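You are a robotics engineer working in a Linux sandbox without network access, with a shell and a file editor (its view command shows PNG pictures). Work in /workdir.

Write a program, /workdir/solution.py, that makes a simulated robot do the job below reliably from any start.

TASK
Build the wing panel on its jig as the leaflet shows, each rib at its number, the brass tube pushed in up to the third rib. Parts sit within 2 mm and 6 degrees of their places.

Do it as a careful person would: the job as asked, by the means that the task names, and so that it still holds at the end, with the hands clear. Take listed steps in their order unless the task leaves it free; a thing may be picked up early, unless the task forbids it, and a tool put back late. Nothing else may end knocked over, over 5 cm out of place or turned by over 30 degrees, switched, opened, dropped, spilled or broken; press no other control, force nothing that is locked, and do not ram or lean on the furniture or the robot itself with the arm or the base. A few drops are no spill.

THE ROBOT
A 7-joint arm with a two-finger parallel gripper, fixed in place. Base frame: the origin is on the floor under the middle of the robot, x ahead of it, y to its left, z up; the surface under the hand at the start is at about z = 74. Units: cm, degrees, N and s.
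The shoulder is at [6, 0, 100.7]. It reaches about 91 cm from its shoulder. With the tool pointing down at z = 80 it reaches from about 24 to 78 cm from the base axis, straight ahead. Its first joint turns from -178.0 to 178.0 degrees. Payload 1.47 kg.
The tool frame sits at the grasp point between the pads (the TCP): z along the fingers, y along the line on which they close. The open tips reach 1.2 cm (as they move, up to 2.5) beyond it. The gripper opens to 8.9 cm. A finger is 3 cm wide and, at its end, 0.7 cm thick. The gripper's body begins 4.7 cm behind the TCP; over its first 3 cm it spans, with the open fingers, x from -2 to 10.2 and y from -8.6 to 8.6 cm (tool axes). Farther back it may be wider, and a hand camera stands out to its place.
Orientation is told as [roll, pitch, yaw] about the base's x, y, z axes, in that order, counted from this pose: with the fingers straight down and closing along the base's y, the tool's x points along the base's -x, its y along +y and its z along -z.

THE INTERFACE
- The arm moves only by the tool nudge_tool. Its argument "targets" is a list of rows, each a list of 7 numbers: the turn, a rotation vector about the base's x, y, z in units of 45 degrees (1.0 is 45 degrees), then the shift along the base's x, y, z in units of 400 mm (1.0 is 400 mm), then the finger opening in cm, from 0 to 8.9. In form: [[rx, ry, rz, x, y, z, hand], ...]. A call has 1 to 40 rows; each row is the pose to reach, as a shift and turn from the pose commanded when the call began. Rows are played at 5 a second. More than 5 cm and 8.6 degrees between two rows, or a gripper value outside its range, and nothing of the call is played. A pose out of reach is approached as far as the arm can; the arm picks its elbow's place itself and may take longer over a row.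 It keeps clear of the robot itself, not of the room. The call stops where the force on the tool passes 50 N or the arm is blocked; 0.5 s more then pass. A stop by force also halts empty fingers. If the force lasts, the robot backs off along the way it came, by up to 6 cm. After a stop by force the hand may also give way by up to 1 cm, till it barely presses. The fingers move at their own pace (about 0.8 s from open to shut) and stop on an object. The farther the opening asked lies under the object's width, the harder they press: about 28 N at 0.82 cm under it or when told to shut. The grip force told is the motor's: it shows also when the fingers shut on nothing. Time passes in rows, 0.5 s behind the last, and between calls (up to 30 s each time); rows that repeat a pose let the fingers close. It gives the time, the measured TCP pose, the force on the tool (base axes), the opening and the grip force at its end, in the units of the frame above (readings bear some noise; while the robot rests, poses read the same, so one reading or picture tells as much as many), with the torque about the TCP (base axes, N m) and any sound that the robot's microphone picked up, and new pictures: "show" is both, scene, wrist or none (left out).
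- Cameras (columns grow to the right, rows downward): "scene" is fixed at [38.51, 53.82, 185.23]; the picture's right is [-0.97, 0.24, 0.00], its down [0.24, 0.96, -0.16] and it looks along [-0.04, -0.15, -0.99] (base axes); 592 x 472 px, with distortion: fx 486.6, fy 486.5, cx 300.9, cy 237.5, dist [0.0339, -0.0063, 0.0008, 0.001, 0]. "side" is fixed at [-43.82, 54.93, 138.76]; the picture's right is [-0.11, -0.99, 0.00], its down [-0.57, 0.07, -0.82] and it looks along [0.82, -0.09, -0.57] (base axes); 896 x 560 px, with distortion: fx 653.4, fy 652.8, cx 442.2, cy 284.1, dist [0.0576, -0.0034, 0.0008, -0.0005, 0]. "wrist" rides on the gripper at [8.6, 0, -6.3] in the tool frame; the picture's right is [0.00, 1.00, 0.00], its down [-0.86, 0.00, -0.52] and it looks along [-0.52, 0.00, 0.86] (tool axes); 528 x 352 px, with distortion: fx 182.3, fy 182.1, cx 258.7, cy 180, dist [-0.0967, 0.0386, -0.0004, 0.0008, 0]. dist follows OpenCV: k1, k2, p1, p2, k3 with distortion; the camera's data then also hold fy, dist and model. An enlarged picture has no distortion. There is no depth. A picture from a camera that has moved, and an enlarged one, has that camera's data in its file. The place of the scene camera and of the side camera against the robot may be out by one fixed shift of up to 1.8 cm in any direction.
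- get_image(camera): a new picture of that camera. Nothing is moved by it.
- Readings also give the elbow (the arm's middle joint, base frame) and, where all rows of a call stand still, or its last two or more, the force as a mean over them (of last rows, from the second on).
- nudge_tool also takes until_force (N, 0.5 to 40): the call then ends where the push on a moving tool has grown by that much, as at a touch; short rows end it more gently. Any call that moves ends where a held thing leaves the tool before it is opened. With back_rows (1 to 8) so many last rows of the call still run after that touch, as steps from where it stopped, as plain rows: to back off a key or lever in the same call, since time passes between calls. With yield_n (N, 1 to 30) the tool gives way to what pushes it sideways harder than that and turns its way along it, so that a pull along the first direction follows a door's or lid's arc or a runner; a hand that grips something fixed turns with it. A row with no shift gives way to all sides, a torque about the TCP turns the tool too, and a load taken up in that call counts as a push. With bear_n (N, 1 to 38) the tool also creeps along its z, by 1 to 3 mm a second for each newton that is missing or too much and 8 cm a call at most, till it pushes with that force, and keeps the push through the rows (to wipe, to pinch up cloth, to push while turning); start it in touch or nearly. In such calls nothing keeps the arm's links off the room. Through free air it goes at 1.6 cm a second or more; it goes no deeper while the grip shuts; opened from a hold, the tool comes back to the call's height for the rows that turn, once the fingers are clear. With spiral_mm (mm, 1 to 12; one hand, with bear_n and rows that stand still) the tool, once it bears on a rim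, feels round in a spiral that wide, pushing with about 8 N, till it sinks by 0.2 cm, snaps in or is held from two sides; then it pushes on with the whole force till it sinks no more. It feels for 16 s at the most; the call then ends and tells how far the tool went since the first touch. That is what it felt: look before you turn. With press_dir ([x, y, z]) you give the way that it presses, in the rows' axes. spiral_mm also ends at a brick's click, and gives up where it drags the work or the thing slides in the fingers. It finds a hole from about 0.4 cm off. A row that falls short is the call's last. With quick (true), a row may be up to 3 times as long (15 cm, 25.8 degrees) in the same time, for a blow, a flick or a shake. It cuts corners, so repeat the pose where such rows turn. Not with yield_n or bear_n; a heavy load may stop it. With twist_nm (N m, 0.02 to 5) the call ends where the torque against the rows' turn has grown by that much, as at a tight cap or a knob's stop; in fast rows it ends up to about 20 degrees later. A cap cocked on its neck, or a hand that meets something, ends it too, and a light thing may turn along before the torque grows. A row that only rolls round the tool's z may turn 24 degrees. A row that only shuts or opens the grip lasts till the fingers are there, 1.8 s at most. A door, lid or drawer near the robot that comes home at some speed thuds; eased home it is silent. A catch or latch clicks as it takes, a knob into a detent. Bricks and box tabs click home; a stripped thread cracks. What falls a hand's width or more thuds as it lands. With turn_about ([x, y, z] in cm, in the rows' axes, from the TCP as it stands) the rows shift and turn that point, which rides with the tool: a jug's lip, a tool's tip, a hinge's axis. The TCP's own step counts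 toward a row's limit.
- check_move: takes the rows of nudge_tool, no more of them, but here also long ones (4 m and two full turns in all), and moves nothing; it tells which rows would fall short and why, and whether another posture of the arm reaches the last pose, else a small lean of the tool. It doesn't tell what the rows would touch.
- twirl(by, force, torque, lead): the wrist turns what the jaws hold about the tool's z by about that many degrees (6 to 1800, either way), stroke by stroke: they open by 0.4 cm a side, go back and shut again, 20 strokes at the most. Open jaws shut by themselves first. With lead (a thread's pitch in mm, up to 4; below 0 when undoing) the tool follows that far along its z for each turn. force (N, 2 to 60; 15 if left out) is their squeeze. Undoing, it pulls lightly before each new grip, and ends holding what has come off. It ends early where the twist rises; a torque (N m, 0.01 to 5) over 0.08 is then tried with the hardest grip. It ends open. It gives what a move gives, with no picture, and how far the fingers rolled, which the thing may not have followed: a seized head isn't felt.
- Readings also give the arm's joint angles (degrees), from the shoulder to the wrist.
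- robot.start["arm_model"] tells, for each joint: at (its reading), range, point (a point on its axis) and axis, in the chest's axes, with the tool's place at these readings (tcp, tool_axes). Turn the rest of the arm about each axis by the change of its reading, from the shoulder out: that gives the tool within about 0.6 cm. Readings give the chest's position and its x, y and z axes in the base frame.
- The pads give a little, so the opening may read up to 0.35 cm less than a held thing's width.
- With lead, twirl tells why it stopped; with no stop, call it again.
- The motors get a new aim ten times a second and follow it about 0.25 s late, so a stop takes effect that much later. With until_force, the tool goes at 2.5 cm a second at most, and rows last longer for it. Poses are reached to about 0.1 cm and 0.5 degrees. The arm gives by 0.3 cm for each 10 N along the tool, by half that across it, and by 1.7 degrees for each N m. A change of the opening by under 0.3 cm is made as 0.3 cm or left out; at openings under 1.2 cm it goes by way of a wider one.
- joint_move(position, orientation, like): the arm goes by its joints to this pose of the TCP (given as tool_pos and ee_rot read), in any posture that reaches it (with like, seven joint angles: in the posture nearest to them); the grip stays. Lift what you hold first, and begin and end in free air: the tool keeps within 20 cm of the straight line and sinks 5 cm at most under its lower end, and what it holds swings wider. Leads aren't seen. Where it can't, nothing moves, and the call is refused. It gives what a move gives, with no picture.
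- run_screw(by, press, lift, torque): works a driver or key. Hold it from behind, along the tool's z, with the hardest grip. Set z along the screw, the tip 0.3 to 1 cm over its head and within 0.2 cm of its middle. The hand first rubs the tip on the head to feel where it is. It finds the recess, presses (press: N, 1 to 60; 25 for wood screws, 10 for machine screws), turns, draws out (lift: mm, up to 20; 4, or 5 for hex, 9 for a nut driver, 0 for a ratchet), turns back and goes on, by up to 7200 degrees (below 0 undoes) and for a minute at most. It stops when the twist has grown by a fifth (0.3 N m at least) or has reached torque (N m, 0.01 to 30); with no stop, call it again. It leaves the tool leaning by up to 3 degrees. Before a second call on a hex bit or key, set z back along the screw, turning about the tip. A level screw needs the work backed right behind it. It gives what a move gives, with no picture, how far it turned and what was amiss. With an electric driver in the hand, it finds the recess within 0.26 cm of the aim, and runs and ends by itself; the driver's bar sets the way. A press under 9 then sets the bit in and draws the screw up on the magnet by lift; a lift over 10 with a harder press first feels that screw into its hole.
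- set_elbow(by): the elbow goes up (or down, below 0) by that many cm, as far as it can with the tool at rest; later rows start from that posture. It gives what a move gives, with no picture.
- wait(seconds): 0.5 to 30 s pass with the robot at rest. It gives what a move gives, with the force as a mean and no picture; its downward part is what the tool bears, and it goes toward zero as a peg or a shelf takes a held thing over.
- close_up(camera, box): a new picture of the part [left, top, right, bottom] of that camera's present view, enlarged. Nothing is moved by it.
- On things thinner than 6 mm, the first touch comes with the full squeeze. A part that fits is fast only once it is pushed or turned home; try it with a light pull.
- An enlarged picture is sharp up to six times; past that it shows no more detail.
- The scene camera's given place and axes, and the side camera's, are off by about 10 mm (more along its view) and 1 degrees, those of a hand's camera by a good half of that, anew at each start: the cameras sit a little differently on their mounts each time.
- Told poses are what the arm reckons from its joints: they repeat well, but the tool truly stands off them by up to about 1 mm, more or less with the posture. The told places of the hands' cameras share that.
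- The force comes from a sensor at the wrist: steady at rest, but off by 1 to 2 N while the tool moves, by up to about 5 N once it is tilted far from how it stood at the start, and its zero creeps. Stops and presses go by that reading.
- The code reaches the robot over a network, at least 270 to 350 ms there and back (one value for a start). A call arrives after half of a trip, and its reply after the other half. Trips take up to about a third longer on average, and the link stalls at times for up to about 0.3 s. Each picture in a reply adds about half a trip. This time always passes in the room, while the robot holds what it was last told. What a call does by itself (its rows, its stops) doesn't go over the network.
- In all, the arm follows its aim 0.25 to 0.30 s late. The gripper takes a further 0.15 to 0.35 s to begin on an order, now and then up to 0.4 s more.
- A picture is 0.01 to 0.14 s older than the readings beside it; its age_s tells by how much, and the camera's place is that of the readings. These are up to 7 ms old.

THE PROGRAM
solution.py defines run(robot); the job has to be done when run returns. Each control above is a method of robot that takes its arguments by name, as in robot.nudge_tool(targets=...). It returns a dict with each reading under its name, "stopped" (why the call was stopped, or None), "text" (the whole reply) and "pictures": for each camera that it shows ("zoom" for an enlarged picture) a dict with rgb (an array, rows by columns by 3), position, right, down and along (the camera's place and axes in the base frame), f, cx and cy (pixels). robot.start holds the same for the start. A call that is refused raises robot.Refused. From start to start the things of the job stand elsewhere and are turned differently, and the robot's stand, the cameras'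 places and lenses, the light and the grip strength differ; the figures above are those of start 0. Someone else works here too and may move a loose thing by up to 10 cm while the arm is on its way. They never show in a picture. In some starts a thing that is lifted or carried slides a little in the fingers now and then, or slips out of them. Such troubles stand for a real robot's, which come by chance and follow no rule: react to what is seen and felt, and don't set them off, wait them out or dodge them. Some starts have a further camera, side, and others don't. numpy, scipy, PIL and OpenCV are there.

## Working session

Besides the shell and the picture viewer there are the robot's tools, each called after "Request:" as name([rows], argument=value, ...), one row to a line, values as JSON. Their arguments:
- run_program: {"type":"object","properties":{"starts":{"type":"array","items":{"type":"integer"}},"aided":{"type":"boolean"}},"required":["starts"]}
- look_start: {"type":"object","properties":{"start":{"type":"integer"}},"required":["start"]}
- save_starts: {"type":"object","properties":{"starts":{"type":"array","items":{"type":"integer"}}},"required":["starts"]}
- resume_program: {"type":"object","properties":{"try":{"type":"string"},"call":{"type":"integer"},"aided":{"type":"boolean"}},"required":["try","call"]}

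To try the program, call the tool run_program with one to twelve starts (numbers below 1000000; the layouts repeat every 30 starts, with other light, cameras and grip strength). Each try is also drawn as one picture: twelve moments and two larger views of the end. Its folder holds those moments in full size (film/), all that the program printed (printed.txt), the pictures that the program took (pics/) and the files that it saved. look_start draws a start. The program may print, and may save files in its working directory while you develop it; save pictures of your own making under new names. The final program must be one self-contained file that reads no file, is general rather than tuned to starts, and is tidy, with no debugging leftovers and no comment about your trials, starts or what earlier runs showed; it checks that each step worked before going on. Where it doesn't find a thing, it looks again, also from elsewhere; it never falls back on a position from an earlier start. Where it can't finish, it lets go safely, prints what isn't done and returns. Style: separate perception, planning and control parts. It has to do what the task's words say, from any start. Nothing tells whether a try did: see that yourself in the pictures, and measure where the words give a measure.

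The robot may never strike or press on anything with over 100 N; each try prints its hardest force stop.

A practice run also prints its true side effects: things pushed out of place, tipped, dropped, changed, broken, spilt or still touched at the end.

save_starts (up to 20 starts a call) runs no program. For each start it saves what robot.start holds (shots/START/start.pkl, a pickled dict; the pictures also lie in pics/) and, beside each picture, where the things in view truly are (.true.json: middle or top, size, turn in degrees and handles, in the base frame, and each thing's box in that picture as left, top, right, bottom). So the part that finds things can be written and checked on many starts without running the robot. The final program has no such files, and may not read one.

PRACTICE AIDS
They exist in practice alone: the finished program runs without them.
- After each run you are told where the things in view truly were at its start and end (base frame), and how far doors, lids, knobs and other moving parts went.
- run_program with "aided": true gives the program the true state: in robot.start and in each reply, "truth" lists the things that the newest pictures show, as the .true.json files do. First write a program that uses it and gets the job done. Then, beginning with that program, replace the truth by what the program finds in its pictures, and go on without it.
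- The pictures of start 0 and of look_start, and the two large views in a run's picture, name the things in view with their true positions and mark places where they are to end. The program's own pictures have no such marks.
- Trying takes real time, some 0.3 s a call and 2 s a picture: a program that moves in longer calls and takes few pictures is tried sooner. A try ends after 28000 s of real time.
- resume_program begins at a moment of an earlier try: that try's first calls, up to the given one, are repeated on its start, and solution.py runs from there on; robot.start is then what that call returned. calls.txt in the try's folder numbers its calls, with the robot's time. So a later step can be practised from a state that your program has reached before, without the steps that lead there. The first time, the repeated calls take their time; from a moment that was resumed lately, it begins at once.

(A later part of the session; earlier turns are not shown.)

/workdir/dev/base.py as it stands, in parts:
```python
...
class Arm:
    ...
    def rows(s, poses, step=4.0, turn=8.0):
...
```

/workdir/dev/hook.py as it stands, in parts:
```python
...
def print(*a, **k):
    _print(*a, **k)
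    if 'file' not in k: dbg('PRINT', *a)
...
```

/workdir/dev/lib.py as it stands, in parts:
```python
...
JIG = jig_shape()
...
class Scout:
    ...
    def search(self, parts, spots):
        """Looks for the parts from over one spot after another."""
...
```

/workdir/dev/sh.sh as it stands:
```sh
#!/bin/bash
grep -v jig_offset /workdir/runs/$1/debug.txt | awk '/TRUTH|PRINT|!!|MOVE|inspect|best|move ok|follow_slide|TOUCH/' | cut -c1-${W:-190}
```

```bash
cd /workdir && for s in 1 2 3 9; do echo "== $s"; awk '/MOVE joiner tube/{f=1} f' runs/014_start$s/debug.txt | grep -v jig_offset | grep -E "move|TRUTH.*(tube|W[123]|spar|stringer)|inspect|widening" | head -32 | cut -c1-150 | grep -v "rib W[4-8]"; done
```

```text
== 1
[692]   fit#170 fit_widening joiner tube d [-0.04  0.07  0.   -0.   -0.    0.04] m 0.62 206
[692]   fit#171 fit_widening joiner tube d [-0.03  0.07 -0.15 -0.    0.66  0.04] m 0.73 205
[692]   TRUTH sighted joiner tube [-0.11 -0.02  0.21] tilt 15 yaw -45.0 ft [76.5, 77.3] at [-31.9 -11.    1.5]
[702]   TRUTH gripped joiner tube [-0.34 -0.16  0.17] tilt 15 yaw -45.0 ft [76.6, 77.3] at [-31.9 -11.    1.5]
[708]   TRUTH in hand joiner tube [-0.29 -0.08  0.17] tilt 15 yaw 135.0 ft [82.5, 83.4] at [-31.7 -10.9   7.5]
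[712]   move TOUCH at [-31.86 -10.97   3.15] togo [ 0.03  0.08 -0.86] f [ 1.9 -2.5  2.2] w 0.55
[719]   fit#176 fit_widening joiner tube d [ 0.2   0.19  0.01 -0.    0.    0.12] m 0.72 176
[719]   TRUTH sighted joiner tube [ 0.04 -0.11  0.2 ] tilt 15 yaw 135.0 ft [76.5, 77.3] at [-31.8 -11.    1.5]
[728]   TRUTH gripped joiner tube [-0.13 -0.13  0.23] tilt 15 yaw 135.0 ft [76.6, 77.3] at [-31.8 -11.    1.6]
[733]   TRUTH in hand joiner tube [-0.21 -0.08  0.2 ] tilt 15 yaw 135.0 ft [82.5, 83.3] at [-23.    1.7   7.5]
[742]   move TOUCH at [-20.25   1.73   5.75] togo [ 0.15 -0.03 -0.05] f [-0.4 -0.   0.8] w 0.0
[750]   fit#184 fit_widening joiner tube d [ 0.2  -0.02 -0.02 -0.   -0.09 -0.21] m 0.72 234
[750]   TRUTH inspected OK joiner tube [-0.09 -0.01 -0.01] tilt 15 yaw 135.0 ft [78.8, 79.5] at [-12.8   1.7   3.7]
[777]   fit#194 fit_widening lower spar d [ 0.08 -0.04 -0.03 -0.    0.05 -0.04] m 0.66 1846
[777]   fit#195 fit_widening lower spar d [ 0.07 -0.03 -0.02  0.    0.05 -0.03] m 0.67 1845
[777]   fit#196 fit_widening rib W1 d [ 0.08 -0.06  0.04 -0.11 -0.05  0.05] m 0.71 955
[777]   fit#197 fit_widening rib W2 d [ 0.02 -0.07  0.02 -0.2  -0.02  0.03] m 0.7 1459
[777]   fit#198 fit_widening rib W2 d [ 0.02 -0.07  0.02 -0.21 -0.02  0.03] m 0.7 1453
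[777]   fit#199 fit_widening rib W3 d [ 0.02 -0.01  0.03 -0.26  4.35  0.12] m 0.72 1472
[777]   fit#209 fit_widening servo mount d [ 0.04 -0.02 -0.07 -0.34  0.74 -0.1 ] m 0.7 825
[777]   fit#210 fit_widening servo d [ 0.04 -0.   -0.02  0.41 -0.37 -0.37] m 0.63 951
[777]   fit#211 fit_widening servo d [ 0.04  0.   -0.02  0.43 -0.4  -0.45] m 0.63 945
[777]   fit#212 fit_widening rear stringer d [ 0.08 -0.02  0.01 -0.   -0.01  0.04] m 0.66 3220
== 2
[611]   fit#158 fit_widening joiner tube d [-0.    0.09 -0.01  0.    0.02 -0.08] m 0.68 187
[611]   fit#159 fit_widening joiner tube d [ 0.19  0.09 -0.1   0.01  0.66 -0.1 ] m 0.75 173
[611]   TRUTH sighted joiner tube [-0.2   0.    0.17] tilt 15 yaw -45.0 ft [76.5, 77.3] at [-32.1 -10.9   1.5]
[620]   TRUTH gripped joiner tube [-0.17 -0.03  0.18] tilt 15 yaw -45.0 ft [76.5, 77.3] at [-32.1 -10.9   1.5]
[625]   TRUTH in hand joiner tube [-0.17 -0.    0.23] tilt 15 yaw -45.0 ft [82.5, 83.2] at [-23.    1.6   7.5]
[635]   move TOUCH at [-20.33   1.63   5.74] togo [ 0.23  0.07 -0.04] f [-0.8  0.4  0.4] w 0.0
[643]   fit#167 fit_widening joiner tube d [ 0.23 -0.08 -0.01 -0.   -0.11  0.18] m 0.61 235
[643]   fit#168 fit_widening joiner tube d [ 0.23 -0.11 -0.04  0.    0.03 -0.04] m 0.71 235
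[643]   TRUTH inspected OK joiner tube [-0.16  0.09  0.  ] tilt 15 yaw -45.0 ft [78.8, 79.5] at [-12.8   1.7   3.7]
[670]   fit#178 fit_widening lower spar d [ 0.05  0.01  0.09  0.    0.16 -0.18] m 0.78 1465
[670]   fit#179 fit_widening rib W1 d [-0.04 -0.11  0.02 -0.3   1.84 -0.25] m 0.7 887
[670]   fit#180 fit_widening rib W1 d [-0.05 -0.11  0.02 -0.33  1.98 -0.27] m 0.69 885
[670]   fit#181 fit_widening rib W2 d [ 0.07 -0.09 -0.01 -0.21 -0.2   0.22] m 0.66 1349
[670]   fit#182 fit_widening rib W2 d [ 0.08 -0.09 -0.01 -0.21 -0.24  0.22] m 0.65 1354
[670]   fit#183 fit_widening rib W3 d [-0.01 -0.06  0.01 -0.16  7.5   0.15] m 0.71 1390
[670]   fit#193 fit_widening servo mount d [ 0.1  -0.14 -0.05 -0.53  0.2   0.24] m 0.73 788
[670]   fit#194 fit_widening servo d [ 0.14 -0.13 -0.02  0.21 -0.54 -0.52] m 0.63 927
[670]   fit#195 fit_widening servo d [ 0.14 -0.13 -0.03  0.2  -0.6  -0.52] m 0.63 923
[670]   fit#196 fit_widening rear stringer d [ 0.15 -0.1   0.03 -0.    0.06 -0.04] m 0.68 3226
[670]   fit#197 fit_widening rear stringer d [ 0.15 -0.1   0.03  0.    0.06 -0.04] m 0.68 3226
[670]   fit#198 fit_widening rear stringer d [ 0.4  -0.06  0.04 -0.    0.07 -0.04] m 0.77 1932
[670]   fit#199 fit_widening lower spar d [ 0.   -0.09 -0.01  0.    0.08 -0.07] m 0.75 2321
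[670]   fit#200 fit_widening joiner tube d [ 0.14 -0.05  0.01 -0.   -0.06 -0.14] m 0.57 297
== 3
[520]   fit#146 fit_widening joiner tube d [ 0.01  0.05 -0.   -0.    0.02 -0.09] m 0.67 187
[520]   fit#147 fit_widening joiner tube d [ 0.18  0.05 -0.08  0.    0.47 -0.1 ] m 0.72 186
[520]   TRUTH sighted joiner tube [-0.19 -0.13  0.07] tilt 15 yaw -45.0 ft [76.5, 77.3] at [-32.1 -11.1   1.4]
[529]   TRUTH gripped joiner tube [-0.16 -0.03  0.08] tilt 15 yaw -45.0 ft [76.5, 77.3] at [-32.  -11.    1.4]
[534]   TRUTH in hand joiner tube [-0.16 -0.05  0.12] tilt 15 yaw -45.0 ft [82.3, 83.2] at [-22.9   1.6   7.3]
[544]   move TOUCH at [-20.34   1.62   5.73] togo [ 0.24  0.08 -0.03] f [-1.1  0.3  0.2] w 0.0
[552]   fit#155 fit_widening joiner tube d [ 0.21  0.01 -0.06 -0.   -0.02  0.02] m 0.59 236
[552]   fit#156 fit_widening joiner tube d [ 0.21  0.01 -0.1  -0.   -0.07 -0.03] m 0.68 235
[552]   TRUTH inspected OK joiner tube [-0.17 -0.09 -0.  ] tilt 15 yaw -45.0 ft [78.8, 79.5] at [-12.9   1.6   3.6]
[579]   fit#166 fit_widening lower spar d [-0.11 -0.07 -0.08  0.   -0.09  0.1 ] m 0.71 1625
[579]   fit#167 fit_widening rib W1 d [ 0.06 -0.06 -0.   -0.27  0.2  -0.04] m 0.65 906
[579]   fit#168 fit_widening rib W1 d [ 0.06 -0.06  0.01 -0.33  0.15 -0.04] m 0.65 905
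[579]   fit#169 fit_widening rib W2 d [ 0.03 -0.07 -0.06  0.15 -0.03  0.03] m 0.65 1343
[579]   fit#170 fit_widening rib W2 d [ 0.03 -0.08 -0.06  0.16 -0.03  0.03] m 0.65 1350
[579]   fit#171 fit_widening rib W3 d [ 0.01 -0.01 -0.05  0.12  6.48  0.13] m 0.67 1410
[579]   fit#172 fit_widening rib W3 d [ 0.   -0.01 -0.05  0.13  6.67  0.11] m 0.67 1412
[579]   fit#183 fit_widening servo mount d [ 0.09  0.04 -0.09 -0.44  0.13  0.46] m 0.74 792
[579]   fit#184 fit_widening servo d [ 0.07  0.01 -0.07  0.37 -0.29 -0.06] m 0.61 920
[579]   fit#185 fit_widening servo d [ 0.07  0.01 -0.07  0.35 -0.34 -0.01] m 0.61 920
[579]   fit#186 fit_widening rear stringer d [ 0.22 -0.03  0.02  0.   -0.03  0.02] m 0.64 3228
[579]   fit#187 fit_widening rear stringer d [ 0.22 -0.03  0.03 -0.   -0.04  0.02] m 0.64 3236
[579]   fit#188 fit_widening rear stringer d [ 0.19 -0.01 -0.03 -0.   -0.04  0.09] m 0.73 1959
== 9
[603]   fit#174 fit_widening joiner tube d [ 0.03  0.09 -0.01  0.    0.04 -0.  ] m 0.75 177
[603]   TRUTH sighted joiner tube [-0.04 -0.05  0.07] tilt 15 yaw -90.0 ft [76.5, 77.3] at [-32.1 -10.9   1.5]
[612]   TRUTH gripped joiner tube [0.   0.06 0.08] tilt 15 yaw -90.0 ft [76.5, 77.3] at [-32.1 -10.8   1.5]
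[617]   TRUTH in hand joiner tube [ 0.03 -0.01  0.07] tilt 15 yaw -90.0 ft [82.3, 83.1] at [-22.8   1.8   7.3]
[627]   move TOUCH at [-20.37   1.65   5.68] togo [0.27 0.05 0.02] f [-1.   0.1  1. ] w 0.0
[635]   fit#182 fit_widening joiner tube d [ 0.2  -0.1  -0.03 -0.    0.04  0.08] m 0.77 231
[635]   TRUTH inspected OK joiner tube [-0.19  0.14 -0.01] tilt 15 yaw -90.0 ft [78.8, 79.5] at [-12.9   1.7   3.7]
[662]   fit#192 fit_widening lower spar d [-0.04  0.07  0.13 -0.   -0.    0.04] m 0.79 1618
[662]   fit#193 fit_widening rib W1 d [ 0.05 -0.08  0.04 -0.33 -0.13  0.05] m 0.78 926
[662]   fit#194 fit_widening rib W2 d [ 0.07 -0.08 -0.   -0.17 -0.23  0.23] m 0.72 1393
[662]   fit#195 fit_widening rib W3 d [-0.02 -0.05  0.01 -0.19  7.28  0.04] m 0.74 1429
[662]   fit#202 fit_widening servo mount d [-0.04 -0.02 -0.04 -0.22  0.09  0.49] m 0.79 757
[662]   fit#203 fit_widening servo d [-0.04 -0.04 -0.02 -0.16 -0.62  0.08] m 0.66 913
[662]   fit#204 fit_widening servo d [-0.04 -0.04 -0.02 -0.14 -0.67  0.13] m 0.67 914
[662]   fit#205 fit_widening rear stringer d [ 0.11 -0.03  0.03  0.    0.01  0.14] m 0.69 3226
[662]   fit#206 fit_widening rear stringer d [ 0.11 -0.03  0.02  0.    0.03  0.15] m 0.69 3223
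[662]   fit#207 fit_widening rear stringer d [-0.03 -0.02  0.03 -0.    0.03  0.18] m 0.82 2032
[662]   fit#208 fit_widening lower spar d [ 0.09 -0.05 -0.01 -0.    0.02  0.13] m 0.82 2520
[662]   fit#209 fit_widening joiner tube d [ 0.16 -0.04  0.    0.   -0.03 -0.02] m 0.62 311
[662]   fit#210 fit_widening joiner tube d [ 0.03 -0.07 -0.09 -0.    0.39  0.04] m 0.75 310
[662]   TRUTH inspected OK lower spar [-0.04 -0.06 -0.07] tilt 0 yaw -90.0 ft [78.1, 78.7] at [-0.1  3.3  3. ]
[662]   TRUTH inspected OK rib W1 [-0.07  0.07  0.05] tilt 0 yaw -90.0 ft [78.1, 80.5] at [-15.8   7.2   3.9]
[662]   TRUTH inspected OK rib W2 [-0.08  0.04  0.08] tilt 0 yaw -90.0 ft [78.1, 80.5] at [-11.3   6.8   3.9]
[662]   TRUTH inspected BAD rib W3 [-0.06  0.08  0.08] tilt 7 yaw -90.0 ft [78.1, 80.5] at [-6.7  6.5  3.9]
```

```bash
cd /workdir && for s in 1 2 3 6 8 9; do grep -h "board \[" runs/014_start$s/debug.txt | cut -c1-170; python3 tr.py $s | head -1;  grep -h "TOUCH" runs/014_start$s/debug.txt | head -1; done; sed -n 1,60p runs/014_start6/debug.txt | grep -v TRUTH | cut -c1-170 | tail -45
```

```text
[45] board [ 40.25  41.76  75.43   0.     0.   -45.08] mount [ 0.16 -0.52  0.32  0.12 -0.18 -0.1 ] shoulder [  5.4  -53.73  25.27]
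start 1 board [40.3 41.7] -45.0 74.0 shoulder in board [  5.2 -53.7]
[18]   move TOUCH at [-0.03  7.03  3.48] togo [ 0.03 -0.03 -1.38] f [-0.1 -0.4  0.5] w 0.0
[49] board [ 40.3   41.65  75.43   0.     0.   -44.93] mount [-0.23  0.36 -0.43  0.42  0.13  0.31] shoulder [  5.13 -53.71  25.28]
start 2 board [40.3 41.7] -45.0 74.0 shoulder in board [  5.2 -53.7]
[18]   move TOUCH at [-0.01  7.04  4.4 ] togo [ 0.01 -0.04 -2.3 ] f [-0.6 -0.4  0.6] w 0.0
[43] board [ 33.35  41.76  75.5    0.     0.   -44.98] mount [-0.    0.24 -0.73  0.95 -0.53 -0.01] shoulder [ 10.17 -48.88  25.19]
start 3 board [33.2 41.7] -45.0 74.0 shoulder in board [ 10.3 -48.7]
[18]   move TOUCH at [-0.03  6.96  4.39] togo [ 0.03  0.04 -2.29] f [-0.2 -0.6  0.6] w 0.0
[41] board [ 33.25  41.83  75.42   0.     0.   -44.94] mount [ 0.05 -0.46  0.19  0.33  0.46 -0.1 ] shoulder [ 10.24 -48.86  25.28]
start 6 board [33.2 41.7] -45.0 74.0 shoulder in board [ 10.3 -48.7]
[18]   move TOUCH at [0.01 7.01 3.52] togo [-0.01 -0.01 -1.42] f [ 0.1 -0.7  0.3] w 0.0
[41] board [ 29.69  38.18  75.49   0.     0.   -45.1 ] mount [ 0.24  0.51  0.73 -0.23 -0.47 -0.13] shoulder [ 10.33 -43.72  25.21]
start 8 board [29.7 38.2] -45.0 74.0 shoulder in board [ 10.3 -43.8]
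[18]   move TOUCH at [-0.02  7.03  3.76] togo [ 0.02 -0.03 -1.66] f [ 0.2 -0.2  0.7] w 0.0
[42] board [ 47.99  20.91  75.44   0.     0.   -89.88] mount [-0.54 -0.11 -1.23  0.34  0.41 -0.03] shoulder [ 20.81 -42.04  25.25]
start 9 board [48. 21.] -90.0 74.0 shoulder in board [ 21. -42.]
[19]   move TOUCH at [-0.05  7.01  4.87] togo [ 0.05 -0.01 -2.77] f [ 0.1 -0.1  0.5] w 0.0
[23]   fit#3 survey_rods lower spar d [ 0.03 -0.05 -0.01  0.    0.    0.01] m 0.92 472
[25]   fit#4 survey_tube joiner tube d [-0.04 -0.   -0.   -0.   -0.    0.  ] m 0.84 175
[35]   fit#5 blobs [23.1 14.9  0.7] L3.6 A6.6 b0.6;
[39]   fit#6 best servo [23.16 14.7   1.43  0.25  0.19 29.06] m 0.63 895 t 4.6
[41]   fit#7 blobs
[41] board [ 33.25  41.83  75.42   0.     0.   -44.94] mount [ 0.05 -0.46  0.19  0.33  0.46 -0.1 ] shoulder [ 10.24 -48.86  25.28]
[41]     lower spar: [  0.  -12.1]; rib W1: [30.7  2. ]; rib W2: [-30.7   2. ]; rib W3: [-41.1   2.1]; rib W4: [41.1  2. ]; rib W5: [-25.5   2.1]; rib W6: [36.  2.]; rib 
[41] == lower spar clock 107.2
[42] MOVE lower spar seat from [  0.  -12.1   1.5  -0.    0.   -0. ] grip [-0.  -0.   1.7] hd 180 tilt [0. 0. 0.] op 1.9
[46]   fit#8 fit_widening lower spar d [-0.02  0.02 -0.   -0.    0.03 -0.02] m 0.94 358
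[57]   fit#9 jig_offset JIG d [ 0.01  0.    0.    0.    0.01 -0.02] m 0.83 696
[60]   move TOUCH at [0.04 3.31 5.  ] togo [-0.04 -0.   -1.41] f [ 0.3 -1.   0.2] w 0.6
[62]   move TOUCH at [-0.05  3.29  4.98] togo [ 0.05  0.08 -0.99] f [-0.2 -0.6  0.5] w 0.6
[64]   move TOUCH at [0.03 3.28 4.94] togo [-0.02 -0.03 -0.95] f [-0.3 -1.1  0.3] w 0.6
[65]   move ok at [0.03 3.31 4.95] togo [-0.02  0.12  0.04] f [-0.2 -5.2  2.1] w 0.6
[66]   move TOUCH at [0.01 3.33 4.99] togo [-0.01  0.09 -1.  ] f [-0.1 -3.7  2.1] w 0.6
[68]   move TOUCH at [0.   3.31 4.95] togo [ 0.01 -0.12 -0.96] f [-0.1 -0.8  0.2] w 0.6
[72]   move TOUCH at [0.02 3.21 4.58] togo [-0.02 -0.05 -0.99] f [-0.4 -0.6  0.9] w 0.6
[77]   fit#10 jig_offset JIG d [-0.   -0.    0.01 -0.    0.01  0.01] m 0.8 1011
[80]   fit#11 jig_offset JIG d [ 0.01  0.08  0.05  0.01 -0.01 -0.01] m 0.85 933
[83]   fit#12 jig_offset JIG d [-0.    0.09  0.06  0.02  0.01 -0.02] m 0.88 924
[86]   fit#13 jig_offset JIG d [ 0.   -0.05  0.   -0.01  0.01 -0.04] m 0.81 954
[86]   fit#14 fit_widening lower spar d [ 0.07 -0.05 -0.05  0.    0.08  0.07] m 0.77 1004
[86] == rib W1 clock 183.3
[87] MOVE rib W1 seat from [30.7  2.   0.6 -0.2  0.   0.1] grip [-0.   2.7  2.8] hd 90 tilt [-0.  0.  0.] op 1.6
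[91]   fit#15 fit_widening rib W1 d [ 0.03  0.11 -0.03 -0.02  0.02 -0.01] m 0.8 232
[101]   fit#16 learn_hold rib W1 d [ 0.13 -0.   -0.    0.    0.06 -0.08] m 0.72 184
[101]   fit#17 learn_hold ? d [-0.   -0.1   0.01 -0.   -0.    0.  ] m 0.23 16
[105]   fit#18 jig_offset JIG d [ 0.01  0.01  0.   -0.    0.01 -0.  ] m 0.84 768
[107]   fit#19 follow_slide ? d [ 0.    0.    0.    0.01 -0.    0.  ] m 0.52 11
[107]   fit#20 follow_slide ? d [ 0.    0.01  0.2  -1.4  -0.    0.  ] m 0.75 11
[111]   move TOUCH at [-15.74   6.1    5.56] togo [-0.13 -0.05 -1.32] f [ 2.2 -0.8 -1. ] w 0.29
[114]   fit#21 follow_slide ? d [-0.   -0.    0.   -0.02  0.    0.  ] m 0.46 11
[114]   fit#22 follow_slide ? d [ 0.    0.16  0.1   0.19  0.   -0.  ] m 0.93 11
[118]   move TOUCH at [-15.8    5.82   5.97] togo [-0.08 -0.06 -1.84] f [-0.1 -0.4  1.2] w 0.29
[121]   fit#23 follow_slide ? d [ 0.    0.   -0.   -0.01  0.    0.  ] m 0.44 11
[121]   fit#24 follow_slide ? d [ 0.    0.25  0.16  0.62  0.   -0.  ] m 0.85 11
[123]   move TOUCH at [-15.89   5.82   6.02] togo [ 0.01 -0.   -2.08] f [ 0.3 -0.7  0.5] w 0.29
[126]   fit#25 follow_slide ? d [ 0.   -0.   -0.    0.04  0.   -0.  ] m 0.58 11
[126]   fit#26 follow_slide ? d [ 0.    0.14  0.04  0.95  0.   -0.  ] m 0.83 11
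[129]   move TOUCH at [-15.75   5.66   5.9 ] togo [ 0.01 -0.08 -2.03] f [-0.  -0.6  1. ] w 0.29
[132]   fit#27 follow_slide ? d [ 0.  0. -0.  0.  0. -0.] m 0.64 11
[132]   fit#28 follow_slide ? d [ 0.    0.1   0.05  0.34  0.   -0.  ] m 0.87 11
[134]   move ok at [-15.91   5.49   6.05] togo [-0.1  -0.01 -0.05] f [ 4.  -0.   2.1] w 0.32
[135]   move ok at [-15.96   5.51   6.  ] togo [-0.06 -0.02  0.  ] f [ 5.4 -1.1  3.2] w 0.32
```

```bash
cd /workdir && dev/sh.sh 014_start9 | grep -E "PRINT|BAD|MOVE|!!" | tail -14 | cut -c1-170;  dev/sh.sh 014_start9 | tail -42 | head -26; dev/sh.sh 014_start1 | grep -E "PRINT|BAD|MOVE|!!" | tail -14 | cut -c1-170
```

```text
[342] PRINT servo mount: it is no longer where it was
[401] MOVE servo mount seat from [ 52.5   5.5  -0.9   0.    0.5 -14.6] grip [-0.  -0.   2.5] hd 165 tilt [0. 1. 0.] op 3.3
[463]   !! would fall short: row 14, 15, 16, 17, 18, 19, 20, 21, 22, 23 (row 14: joint 7 at its end (1 is at the shoulder); short by 0.0 cm and 64.0 degrees; another post
[464] MOVE servo seat from [ 44.   -9.    1.5   0.4  -0.1 122.8] grip [0.  0.  2.8] hd 123 tilt [0. 0. 0.] op 2.5
[494] MOVE rear stringer seat from [-0.1 -5.9  1.5 -0.   0.   0. ] grip [ 4.5 -0.   1.7] hd -180 tilt [-0.  0.  0.] op 1.4
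[530] MOVE front stringer seat from [ 0.  -9.   1.4 -0.   0.  -0. ] grip [-0.  -0.   1.7] hd 180 tilt [-0.  0.  0.] op 1.8
[566] MOVE upper spar seat from [  0.  -15.2   1.5  -0.   -0.   -0. ] grip [ 4.5 -0.   1.7] hd 180 tilt [-0. -0.  0.] op 1.9
[600] MOVE joiner tube seat from [-32.1 -11.    1.4   0.    0.    0. ] grip [-6.2 -0.   2. ] hd -180 tilt [-0.  0.  0.] op 1.9
[662]   TRUTH inspected BAD rib W3 [-0.06  0.08  0.08] tilt 7 yaw -90.0 ft [78.1, 80.5] at [-6.7  6.5  3.9]
[663] MOVE rib W3 seat from [-6.8  3.2  2.6 -0.2  7.3  0. ] grip [-0.   2.1  3.9] hd 88 tilt [30.  7.  0.] op 0.9
[723]   TRUTH inspected BAD rear stringer [-0.06  0.02  0.01] tilt 0 yaw -90.0 ft [79.1, 79.6] at [0.2 7.5 3.9]
[724] MOVE rear stringer seat from [ 0.3  7.5  3.8  0.  -0.  -0. ] grip [ 4.5 -0.   1.7] hd 180 tilt [-0. -0.  0.] op 1.4
[760]   !! out of reach, approached as far as the arm can: row 8 (row 8: joint 1 at its end (1 is at the shoulder); short by 1.3 cm and 2.0 degrees)
[785] PRINT undone: []
[684]   fit#215 follow_slide ? d [ 0.    0.   -0.    0.03 -0.   -0.  ] m 0.66 12
[684]   fit#216 follow_slide ? d [ 0.    0.01 -0.01  0.18 -0.    0.  ] m 0.69 12
[684]   TRUTH in hand rib W3 [0.   0.13 0.1 ] tilt 1 yaw -89.0 ft [82.7, 85.3] at [-6.7  6.6  8.6]
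[688]   move TOUCH at [-6.75  5.55  6.42] togo [ 0.06  0.   -0.92] f [-1.3 -0.1  1.3] w 0.32
[696]   TRUTH inspected OK rib W3 [-0.08  0.09  0.05] tilt 0 yaw -90.0 ft [78.1, 80.5] at [-6.8  6.6  3.9]
[723]   TRUTH inspected OK lower spar [-0.19 -0.09 -0.06] tilt 0 yaw -90.0 ft [78.1, 78.7] at [-0.1  3.3  3. ]
[723]   TRUTH inspected OK rib W1 [-0.08  0.1   0.05] tilt 0 yaw -90.0 ft [78.1, 80.5] at [-15.8   7.3   3.9]
[723]   TRUTH inspected OK rib W2 [-0.09  0.13  0.07] tilt 0 yaw -90.0 ft [78.1, 80.5] at [-11.3   7.    3.9]
[723]   TRUTH inspected OK rib W3 [-0.07  0.07  0.07] tilt 0 yaw -90.0 ft [78.1, 80.5] at [-6.8  6.6  3.9]
[723]   TRUTH inspected OK rib W4 [-0.03  0.08  0.09] tilt 0 yaw -90.0 ft [78.1, 80.5] at [-2.3  6.2  3.9]
[723]   TRUTH inspected OK rib W5 [-0.07  0.06  0.08] tilt 0 yaw -90.0 ft [78.1, 80.5] at [2.2 5.8 3.9]
[723]   TRUTH inspected OK rib W6 [-0.07  0.02  0.07] tilt 0 yaw -90.0 ft [78.1, 80.5] at [6.7 5.4 3.9]
[723]   TRUTH inspected OK rib W7 [-0.07  0.03  0.06] tilt 0 yaw -90.0 ft [78.1, 80.5] at [11.2  5.   3.9]
[723]   TRUTH inspected OK rib W8 [-0.05 -0.02  0.05] tilt 0 yaw -90.0 ft [78.1, 80.5] at [15.7  4.6  3.9]
[723]   TRUTH inspected OK servo mount [-0.04  0.06  0.03] tilt 0 yaw 90.0 ft [78.5, 79.6] at [-0.1  5.5  3.6]
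[723]   TRUTH inspected OK servo [-0.04  0.08  0.1 ] tilt 0 yaw -90.0 ft [78.2, 81.0] at [-0.1  5.5  4.2]
[723]   TRUTH inspected BAD rear stringer [-0.06  0.02  0.01] tilt 0 yaw -90.0 ft [79.1, 79.6] at [0.2 7.5 3.9]
[723]   TRUTH inspected OK front stringer [-0.12  0.03  0.01] tilt 0 yaw -90.0 ft [79.6, 80.1] at [-0.2  0.2  4.4]
[723]   TRUTH inspected OK upper spar [-0.04  0.05  0.07] tilt 0 yaw -90.0 ft [79.9, 80.5] at [0.  3.3 4.8]
[723]   TRUTH inspected OK joiner tube [-0.01  0.03 -0.03] tilt 15 yaw -90.0 ft [78.8, 79.5] at [-12.9   1.7   3.7]
[724] MOVE rear stringer seat from [ 0.3  7.5  3.8  0.  -0.  -0. ] grip [ 4.5 -0.   1.7] hd 180 tilt [-0. -0.  0.] op 1.4
[728]   TRUTH sighted rear stringer [-0.04 -0.08  0.01] tilt 0 yaw -90.0 ft [79.1, 79.6] at [0.2 7.5 3.9]
[741]   TRUTH in hand rear stringer [-0.03  0.02  0.07] tilt 0 yaw -90.0 ft [83.1, 83.7] at [-0.1  7.5  8. ]
[745]   move TOUCH at [4.53 7.54 5.52] togo [-0.   -0.06 -0.99] f [-0.1  0.2  1.1] w 0.47
[759]   TRUTH inspected OK rear stringer [-0.1   0.09 -0.02] tilt 0 yaw -90.0 ft [79.1, 79.6] at [0.  7.5 3.9]
[760]   !! out of reach, approached as far as the arm can: row 8 (row 8: joint 1 at its end (1 is at the shoulder); short by 1.3 cm and 2.0 degrees)
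[516] MOVE servo seat from [ 47.3  -3.7  -0.    0.3  -0.1 -95. ] grip [-0.  -0.   2.8] hd 85 tilt [ 0. -0.  0.] op 2.1
[546] MOVE rear stringer seat from [-4.8 -5.8  1.5  0.   0.1 -0. ] grip [ 4.5 -0.   1.7] hd 180 tilt [0. 0. 0.] op 1.4
[580]   TRUTH inspected BAD rear stringer [-0.04  0.    0.04] tilt 0 yaw -45.0 ft [79.1, 79.6] at [0.1 7.6 3.9]
[581] MOVE rear stringer seat from [ 0.2  7.6  3.8  0.   0.1 -0.1] grip [ 4.5 -0.   1.7] hd 180 tilt [0. 0. 0.] op 1.4
[616] MOVE front stringer seat from [-4.7 -8.9  1.4  0.   0.  -0.1] grip [-0.  -0.   1.7] hd 180 tilt [0. 0. 0.] op 1.8
[652] MOVE upper spar seat from [  0.1 -15.2   1.5  -0.    0.    0. ] grip [ 4.5 -0.   1.7] hd -180 tilt [-0.  0.  0.] op 1.9
[688] MOVE joiner tube to [-32.  -11.    1.4   0.    0.  180. ] from [-31.8 -11.1   1.4  -0.    0.    0. ] grip [-0.  -0.   1.9] hd -180 tilt [-0.  0.  0.] op 1.9
[714] MOVE joiner tube seat from [-32.  -11.1   1.3   0.    0.   -0. ] grip [-6.2 -0.   2. ] hd 180 tilt [0. 0. 0.] op 1.9
[777]   TRUTH inspected BAD front stringer [0.01 0.09 0.11] tilt 0 yaw -45.0 ft [79.6, 80.1] at [0.2 0.3 4.5]
[777]   TRUTH inspected BAD upper spar [0.   0.08 0.07] tilt 0 yaw -45.0 ft [79.9, 80.5] at [0.4 3.4 4.8]
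[778] MOVE front stringer seat from [ 0.2  0.2  4.4 -0.  -0.   0.1] grip [-0.  -0.   1.7] hd -180 tilt [-0. -0.  0.] op 1.1
[814] MOVE upper spar to [  0.  -12.2   1.5   0.    0.    0. ] from [ 0.3  3.3  4.7 -0.   0.   0.2] grip [-9.  -0.   1.9] hd -180 tilt [-0.  0.  0.] op 1.2
[832] MOVE upper spar seat from [ -0.  -12.2   1.5  -0.    0.1   0.1] grip [ 4.5 -0.   1.7] hd -180 tilt [-0.  0.  0.] op 1.9
[895] PRINT undone: []
```

```bash
cd /workdir && cat > dev/stat.py <<'E'
import re,sys,glob,numpy as np
num=lambda s:np.array([float(x) for x in s.split()])
for run in sys.argv[1:]:
    L=open(f'runs/{run}/debug.txt').read().split('\n'); cur=None; rows=[]
    for l in L:
        if ' MOVE ' in l:
            cur=dict(name=re.search(r'MOVE (.*?) (seat|to)',l).group(1),seat='seat from' in l,t=[],d=None); rows.append(cur)
        if cur is None: continue
        m=re.search(r'fit_widening .* d \[(.*?)\]',l)
        if m and 'sighted' not in cur: cur['d']=num(m.group(1))
        m=re.search(r'TRUTH (sighted|gripped|in hand|inspected \w+) ?(\(lost\) )?(.*?) \[(.*?)\]',l)
        if m and m.group(3)==cur['name']: cur.setdefault(m.group(1).split()[0],num(m.group(4)))
        m=re.search(r'TOUCH at .* togo \[(.*?)\] f \[(.*?)\]',l)
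        if m: cur['t'].append((num(m.group(1))[2]+1,num(m.group(2))))
        m=re.search(r'jig_offset JIG d \[(.*?)\]',l)
        if m: cur.setdefault('jo',num(m.group(1)))
    print(run)
    for r in rows:
        if not r['seat'] or 'sighted' not in r: continue
        f=lambda k,i=1:f"{r[k][i]:+.2f}" if k in r and r[k] is not None else '  -  '
        print(f"  {r['name'][:12]:12s} y: survey {r['sighted'][1]+r['d'][1]:+.2f} sight {f('sighted')} grip {f('gripped')} hand {f('in')} insp {f('inspected')} jo {f('jo')} | x: sight {f('sighted',0)} hand {f('in',0)} insp {f('inspected',0)} |",*[f"{-t:.2f}({q[0]:+.1f},{q[1]:+.1f})" for t,q in r['t'][:3]])
E
python3 dev/stat.py 014_start1 014_start2 014_start3 014_start9
```

```text
014_start1
  lower spar   y: survey +0.01 sight -0.05 grip   -   hand -0.04 insp +0.04 jo +0.00 | x: sight -0.03 hand -0.02 insp +0.01 | -0.04(-0.4,-0.2)
  rib W1       y: survey -0.05 sight -0.21 grip -0.15 hand -0.16 insp -0.02 jo -0.02 | x: sight +0.03 hand -0.09 insp -0.05 | 1.72(+0.3,-1.1) 2.13(-0.1,-0.5) 1.64(+0.1,-0.1)
  rib W2       y: survey -0.04 sight +0.04 grip +0.00 hand +0.06 insp -0.02 jo -0.01 | x: sight -0.03 hand -0.14 insp +0.05 | 0.70(+0.0,-0.1) 0.69(-0.0,+0.1) 0.69(+0.0,-0.3)
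  rib W3       y: survey -0.04 sight +0.03 grip +0.02 hand +0.02 insp +0.02 jo +0.02 | x: sight -0.05 hand -0.13 insp +0.06 | 0.61(+0.1,+0.6) 0.68(-0.1,+0.6) 0.51(+0.4,-0.1)
  rib W4       y: survey +0.01 sight +0.06 grip +0.02 hand -0.01 insp +0.03 jo -0.03 | x: sight +0.02 hand -0.09 insp +0.05 | 0.42(+1.8,+0.9) -0.00(+1.6,+2.3)
  rib W5       y: survey -0.03 sight +0.03 grip -0.03 hand -0.05 insp +0.03 jo -0.01 | x: sight +0.00 hand -0.16 insp +0.04 | 0.69(+0.1,+0.5) 0.43(+1.7,+2.4) 0.83(+0.1,+0.5)
  rib W6       y: survey -0.02 sight +0.08 grip +0.03 hand +0.03 insp +0.05 jo -0.01 | x: sight +0.07 hand -0.16 insp +0.02 | 0.01(+1.1,+0.4)
  rib W7       y: survey -0.09 sight -0.09 grip -0.02 hand +0.00 insp +0.07 jo +0.01 | x: sight -0.00 hand -0.19 insp +0.07 | -0.00(+1.1,+0.9)
  rib W8       y: survey -0.04 sight +0.05 grip +0.09 hand +0.01 insp +0.03 jo +0.00 | x: sight +0.06 hand -0.05 insp +0.04 | 0.72(+0.4,+0.4) 0.02(+2.1,+2.8)
  servo mount  y: survey -0.03 sight -0.09 grip -0.09 hand -0.18 insp -0.02 jo +0.01 | x: sight +0.11 hand +0.08 insp -0.00 | 0.09(+0.7,+0.3)
  servo        y: survey +0.03 sight +0.01 grip -0.11 hand -0.10 insp +0.04 jo +0.00 | x: sight -0.05 hand +0.13 insp -0.01 | 0.09(+0.5,+0.4)
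  rear stringe y: survey -0.07 sight -0.06 grip   -   hand -0.03 insp +0.00 jo +0.01 | x: sight +0.14 hand +0.07 insp -0.04 | 0.05(+0.4,-0.3)
  rear stringe y: survey +0.00 sight -0.07 grip   -   hand +0.02 insp +0.10 jo +0.04 | x: sight -0.01 hand +0.05 insp -0.04 | -0.04(+0.3,+0.0)
  front string y: survey -0.07 sight -0.06 grip   -   hand -0.00 insp +0.07 jo +0.01 | x: sight +0.03 hand +0.07 insp +0.06 | -0.10(+0.2,+0.1)
  upper spar   y: survey +0.07 sight +0.03 grip   -   hand -0.02 insp +0.07 jo +0.02 | x: sight +0.05 hand -0.02 insp -0.01 | -0.09(+0.5,-0.4)
  joiner tube  y: survey +0.08 sight -0.11 grip -0.13 hand -0.08 insp -0.01 jo -0.01 | x: sight +0.04 hand -0.21 insp -0.09 | -0.95(-0.4,-0.0)
  front string y: survey +0.09 sight -0.01 grip   -   hand +0.02 insp +0.08 jo +0.02 | x: sight +0.08 hand +0.01 insp +0.02 | -0.05(+0.6,-0.5)
  upper spar   y: survey +0.00 sight -0.03 grip   -   hand +0.00 insp +0.11 jo +0.01 | x: sight +0.01 hand +0.00 insp -0.02 | -0.08(+0.4,-0.2)
014_start2
  lower spar   y: survey +0.06 sight +0.03 grip   -   hand -0.01 insp +0.14 jo -0.02 | x: sight -0.10 hand -0.07 insp +0.02 | -0.02(+0.0,+0.3)
  rib W1       y: survey -0.01 sight +0.07 grip +0.07 hand +0.07 insp +0.05 jo +0.02 | x: sight -0.09 hand +0.10 insp -0.07 | -0.08(-1.1,-0.4)
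  rib W2       y: survey -0.01 sight +0.07 grip +0.06 hand +0.07 insp +0.13 jo +0.01 | x: sight -0.17 hand -0.05 insp -0.09 | -0.02(-0.5,-0.8)
  rib W3       y: survey +0.06 sight +0.08 grip -0.01 hand +0.02 insp +0.07 jo +0.02 | x: sight -0.15 hand -0.08 insp -0.05 | -0.00(-0.7,-0.8)
  rib W4       y: survey +0.04 sight +0.11 grip +0.02 hand +0.07 insp +0.05 jo -0.01 | x: sight -0.09 hand -0.01 insp -0.08 | 0.03(-0.3,-0.4)
  rib W5       y: survey -0.02 sight +0.08 grip +0.12 hand +0.04 insp +0.11 jo -0.02 | x: sight -0.14 hand +0.02 insp -0.07 | -0.02(-1.0,-0.3)
  rib W6       y: survey +0.02 sight +0.07 grip +0.05 hand +0.04 insp +0.10 jo -0.02 | x: sight -0.06 hand +0.01 insp -0.03 | -0.01(-1.1,-0.1)
  rib W7       y: survey +0.01 sight +0.03 grip +0.10 hand +0.04 insp +0.01 jo +0.00 | x: sight -0.13 hand -0.12 insp -0.09 | -0.03(-1.3,-0.3)
  rib W8       y: survey +0.01 sight +0.03 grip +0.01 hand -0.00 insp +0.10 jo -0.04 | x: sight -0.05 hand +0.02 insp -0.05 | 0.03(-1.6,-0.1)
  servo mount  y: survey -0.03 sight -0.03 grip +0.02 hand +0.02 insp +0.10 jo -0.01 | x: sight -0.07 hand -0.02 insp -0.11 | -0.05(-0.1,-0.6)
  servo        y: survey -0.03 sight -0.00 grip +0.05 hand +0.01 insp +0.05 jo -0.01 | x: sight -0.06 hand +0.08 insp -0.10 | 0.06(-0.1,-0.1)
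  rear stringe y: survey +0.00 sight -0.10 grip   -   hand +0.03 insp +0.13 jo -0.01 | x: sight -0.08 hand -0.11 insp -0.05 | -0.08(-0.2,-0.2)
  front string y: survey +0.08 sight -0.01 grip   -   hand -0.01 insp +0.13 jo -0.01 | x: sight -0.14 hand -0.10 insp -0.14 | -0.05(-0.6,-0.1)
  upper spar   y: survey +0.12 sight +0.06 grip   -   hand -0.02 insp +0.05 jo +0.00 | x: sight -0.01 hand +0.04 insp -0.11 | -0.05(-0.2,-0.2)
  joiner tube  y: survey +0.09 sight +0.00 grip -0.03 hand -0.00 insp +0.09 jo +0.00 | x: sight -0.20 hand -0.17 insp -0.16 | -0.96(-0.8,+0.4)
014_start3
  lower spar   y: survey -0.09 sight -0.09 grip   -   hand -0.11 insp -0.10 jo -0.01 | x: sight -0.09 hand -0.14 insp -0.16 | -0.09(-0.0,-0.7)
  rib W1       y: survey -0.18 sight -0.26 grip -0.15 hand -0.17 insp -0.08 jo -0.03 | x: sight -0.18 hand -0.01 insp -0.07 | 0.04(-0.1,+0.3)
  rib W2       y: survey -0.06 sight +0.00 grip +0.02 hand +0.03 insp -0.06 jo -0.03 | x: sight -0.12 hand -0.00 insp -0.12 | -0.06(-1.0,-0.4)
  rib W3       y: survey -0.11 sight -0.06 grip +0.06 hand +0.01 insp -0.09 jo +0.05 | x: sight -0.16 hand -0.09 insp -0.09 | 0.43(-0.7,-0.6) -0.07(-0.3,-0.1)
  rib W4       y: survey -0.12 sight -0.06 grip -0.01 hand -0.01 insp -0.07 jo -0.02 | x: sight -0.20 hand +0.03 insp -0.14 | -0.00(-1.6,+0.2)
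  rib W5       y: survey -0.15 sight -0.09 grip -0.00 hand -0.00 insp -0.04 jo -0.02 | x: sight -0.14 hand -0.05 insp -0.05 | -0.01(-1.3,-0.1)
  rib W6       y: survey -0.19 sight -0.16 grip -0.03 hand -0.03 insp -0.13 jo -0.01 | x: sight -0.15 hand +0.03 insp -0.07 | 0.03(-1.6,+0.4)
  rib W7       y: survey -0.09 sight -0.05 grip +0.01 hand +0.03 insp -0.08 jo -0.01 | x: sight -0.10 hand -0.08 insp -0.11 | 0.45(-0.2,-1.2) -0.02(-0.3,+0.0)
  rib W8       y: survey -0.18 sight -0.14 grip -0.01 hand -0.06 insp -0.08 jo -0.02 | x: sight -0.14 hand +0.01 insp -0.08 | 0.04(-0.6,+0.1)
  servo mount  y: survey -0.10 sight -0.16 grip -0.05 hand -0.07 insp -0.09 jo -0.01 | x: sight +0.11 hand -0.16 insp -0.03 | 1.52(+0.1,+0.4) 0.05(+0.1,+0.6)
  servo        y: survey -0.17 sight -0.20 grip -0.08 hand -0.15 insp -0.05 jo +0.01 | x: sight -0.11 hand +0.02 insp -0.14 | 0.03(-0.1,+0.2)
  rear stringe y: survey -0.13 sight -0.18 grip   -   hand -0.05 insp -0.08 jo -0.00 | x: sight -0.04 hand -0.08 insp -0.14 | -0.03(-0.2,+0.2)
  front string y: survey -0.09 sight -0.11 grip   -   hand -0.08 insp -0.06 jo -0.02 | x: sight -0.12 hand -0.13 insp -0.03 | -0.08(-0.1,-0.5)
  upper spar   y: survey -0.10 sight -0.09 grip   -   hand -0.05 insp -0.04 jo -0.00 | x: sight -0.08 hand -0.05 insp -0.13 | -0.07(-0.1,+0.1)
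  joiner tube  y: survey -0.08 sight -0.13 grip -0.03 hand -0.05 insp -0.09 jo -0.01 | x: sight -0.19 hand -0.16 insp -0.17 | -0.97(-1.1,+0.3)
014_start9
  lower spar   y: survey +0.03 sight +0.00 grip   -   hand -0.02 insp +0.08 jo -0.02 | x: sight -0.15 hand -0.13 insp -0.18 | -0.06(-0.1,+0.1)
  rib W1       y: survey -0.05 sight +0.01 grip -0.06 hand +0.03 insp +0.03 jo +0.03 | x: sight -0.11 hand +0.07 insp -0.15 | -0.00(+0.1,-0.2)
  rib W2       y: survey +0.04 sight +0.08 grip +0.02 hand -0.05 insp +0.02 jo -0.00 | x: sight -0.13 hand -0.03 insp -0.09 | -0.08(-0.9,+0.2)
  rib W3       y: survey +0.02 sight +0.03 grip -0.00 hand -0.08 insp +0.03 jo +0.07 | x: sight -0.13 hand -0.05 insp -0.08 | -0.07(-0.2,+0.2)
  rib W4       y: survey -0.04 sight +0.04 grip -0.05 hand -0.01 insp +0.02 jo -0.01 | x: sight -0.13 hand +0.10 insp -0.07 | -0.03(-0.4,-0.5)
  rib W5       y: survey +0.05 sight +0.05 grip -0.05 hand +0.04 insp +0.04 jo -0.05 | x: sight -0.14 hand -0.01 insp -0.09 | -0.00(-1.2,-0.2)
  rib W6       y: survey +0.03 sight +0.11 grip +0.02 hand -0.01 insp +0.06 jo -0.03 | x: sight -0.14 hand +0.07 insp -0.07 | -0.01(-0.2,-0.3)
  rib W7       y: survey +0.00 sight +0.09 grip +0.00 hand -0.02 insp -0.01 jo -0.00 | x: sight -0.13 hand +0.06 insp -0.09 | -0.04(-1.3,-0.9)
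  rib W8       y: survey -0.01 sight +0.05 grip -0.02 hand -0.05 insp +0.03 jo -0.08 | x: sight -0.13 hand +0.02 insp -0.07 | -0.01(-1.2,+0.0)
  servo mount  y: survey -0.02 sight -0.02 grip +0.01 hand +0.07 insp +0.09 jo -0.02 | x: sight -0.12 hand +0.05 insp -0.08 | 1.70(+0.1,-0.6) 0.82(+0.1,-0.2) 1.69(-0.3,-0.4)
  servo        y: survey +0.07 sight +0.09 grip +0.06 hand +0.10 insp -0.04 jo -0.02 | x: sight +0.05 hand -0.11 insp -0.13 | 0.09(+0.1,-0.3)
  rear stringe y: survey +0.03 sight -0.05 grip   -   hand -0.04 insp +0.08 jo -0.01 | x: sight -0.08 hand -0.04 insp -0.04 | -0.00(-0.2,-0.3)
  front string y: survey +0.02 sight -0.04 grip   -   hand +0.04 insp +0.04 jo +0.00 | x: sight -0.17 hand -0.12 insp -0.10 | -0.08(+0.3,-0.3)
  upper spar   y: survey +0.03 sight +0.01 grip   -   hand -0.08 insp +0.08 jo -0.04 | x: sight -0.10 hand -0.11 insp -0.10 | -0.06(+0.2,+0.1)
  joiner tube  y: survey +0.04 sight -0.05 grip +0.06 hand -0.01 insp +0.14 jo +0.03 | x: sight -0.04 hand +0.03 insp -0.19 | -1.02(-1.0,+0.1)
  rib W3       y: survey +0.08 sight +0.01 grip +0.05 hand +0.13 insp +0.09 jo +0.07 | x: sight -0.09 hand +0.00 insp -0.08 | -0.08(-1.3,-0.1)
  rear stringe y: survey +0.02 sight -0.08 grip   -   hand +0.02 insp +0.09 jo -0.01 | x: sight -0.04 hand -0.03 insp -0.10 | -0.01(-0.1,+0.2)
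```

```bash
cd /workdir && for s in 1 2 3 9 6; do echo == $s; grep -E "learn_hold rib" runs/014_start$s/debug.txt | head -5 | cut -c1-120; done; grep -E "jig_offset" runs/014_start1/debug.txt | sed -n 6,14p; sed -n 124,129p runs/014_start8/calls.txt | cut -c1-250; dev/sh.sh 014_start1 | sed -n '/MOVE rib W2/,/MOVE rib W4/p' | grep -E "TOUCH"
```

```text
== 1
[96]   fit#17 learn_hold rib W1 d [ 0.12 -0.   -0.    0.    0.05 -0.04] m 0.74 182
[150]   fit#32 learn_hold rib W2 d [ 0.11 -0.    0.    0.    0.04 -0.07] m 0.67 173
[204]   fit#47 learn_hold rib W3 d [ 0.11  0.    0.    0.    0.03 -0.12] m 0.69 186
[256]   fit#62 learn_hold rib W4 d [ 0.1  -0.   -0.    0.    0.03 -0.16] m 0.6 157
[296]   fit#73 learn_hold rib W5 d [ 0.11 -0.    0.    0.    0.03 -0.09] m 0.66 151
== 2
[100]   fit#19 learn_hold rib W1 d [-0.01  0.   -0.    0.    0.    0.09] m 0.49 411
[133]   fit#28 learn_hold rib W2 d [-0.02 -0.   -0.    0.   -0.01  0.09] m 0.53 398
[164]   fit#37 learn_hold rib W3 d [-0.02 -0.   -0.    0.   -0.02  0.1 ] m 0.52 370
[197]   fit#46 learn_hold rib W4 d [-0.   -0.    0.   -0.   -0.02 -0.01] m 0.46 377
[230]   fit#55 learn_hold rib W5 d [ 0.    0.   -0.   -0.    0.01  0.21] m 0.45 358
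== 3
[94]   fit#16 learn_hold rib W1 d [ 0.01 -0.    0.    0.    0.02  0.1 ] m 0.66 233
[127]   fit#26 learn_hold rib W2 d [-0.   -0.    0.   -0.   -0.01 -0.03] m 0.59 223
[158]   fit#35 learn_hold rib W3 d [ 0.    0.   -0.   -0.    0.    0.09] m 0.63 223
[197]   fit#47 learn_hold rib W4 d [ 0.01 -0.    0.   -0.    0.02  0.13] m 0.64 212
[228]   fit#57 learn_hold rib W5 d [ 0.   -0.    0.   -0.    0.02  0.08] m 0.56 206
== 9
[93]   fit#18 learn_hold rib W1 d [-0.01  0.   -0.   -0.    0.04  0.15] m 0.68 278
[125]   fit#27 learn_hold rib W2 d [-0.01 -0.    0.    0.    0.02  0.08] m 0.67 275
[158]   fit#36 learn_hold rib W3 d [-0.01  0.   -0.    0.   -0.    0.01] m 0.71 245
[188]   fit#45 learn_hold rib W4 d [-0.02  0.   -0.    0.    0.04  0.02] m 0.63 264
[221]   fit#54 learn_hold rib W5 d [-0.   -0.    0.   -0.    0.04  0.17] m 0.64 232
== 6
[101]   fit#16 learn_hold rib W1 d [ 0.13 -0.   -0.    0.    0.06 -0.08] m 0.72 184
[185]   fit#40 learn_hold rib W1 d [ 0.12  0.    0.   -0.    0.05 -0.15] m 0.68 190
[268]   fit#62 learn_hold rib W1 d [ 0.14  0.    0.   -0.    0.06 -0.05] m 0.71 182
[344]   fit#82 learn_hold rib W1 d [ 0.14 -0.    0.   -0.    0.06 -0.03] m 0.69 182
[422]   fit#102 learn_hold rib W1 d [ 0.15 -0.   -0.    0.    0.06  0.03] m 0.69 182
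[100]   fit#19 jig_offset JIG d [ 0.   -0.02  0.01  0.    0.    0.03] m 0.84 754
[132]   fit#28 jig_offset JIG d [-0.03 -0.    0.   -0.    0.    0.05] m 0.79 687
[135]   fit#29 jig_offset JIG d [-0.03 -0.05  0.01  0.    0.    0.05] m 0.85 608
[154]   fit#34 jig_offset JIG d [-0.01 -0.01 -0.01 -0.    0.01  0.05] m 0.83 858
[186]   fit#43 jig_offset JIG d [-0.04  0.01 -0.01 -0.    0.    0.04] m 0.85 703
[189]   fit#44 jig_offset JIG d [-0.03 -0.04  0.02  0.    0.    0.02] m 0.86 586
[208]   fit#49 jig_offset JIG d [ 0.02  0.02  0.02 -0.   -0.    0.02] m 0.84 1035
[238]   fit#58 jig_offset JIG d [-0.01 -0.    0.01 -0.    0.01  0.02] m 0.84 753
[241]   fit#59 jig_offset JIG d [-0.04 -0.05  0.01  0.    0.   -0.  ] m 0.85 631
124 227.3 s close_up
125 227.8 s close_up
126 229.5 s nudge_tool
127 231.2 s nudge_tool
128 233.2 s nudge_tool
129 235.3 s nudge_tool
[160]   move TOUCH at [-11.43   5.96   6.15] togo [ 0.05 -0.01 -1.7 ] f [ 0.  -0.1  0.8] w 0.28
[167]   move TOUCH at [-11.39   5.87   6.14] togo [ 0.   -0.09 -1.69] f [-0.   0.1  0.6] w 0.28
[174]   move TOUCH at [-11.47   6.1    6.14] togo [ 0.09 -0.04 -1.69] f [ 0.  -0.3  0.4] w 0.28
[181]   move TOUCH at [-11.2    5.91   5.44] togo [-0.05  0.01 -0.98] f [0.1 0.1 0.6] w 0.28
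[214]   move TOUCH at [-6.86  5.44  6.38] togo [ 0.01 -0.07 -1.61] f [0.1 0.6 0.3] w 0.28
[221]   move TOUCH at [-6.89  5.25  6.45] togo [ 0.04 -0.02 -1.68] f [-0.1  0.6  0.3] w 0.28
[226]   move TOUCH at [-6.76  5.51  6.29] togo [-0.09  0.   -1.51] f [ 0.4 -0.1  0.1] w 0.28
[233]   move TOUCH at [-6.67  5.39  5.77] togo [-0.04 -0.02 -0.99] f [-0.   0.4  0.3] w 0.28
```

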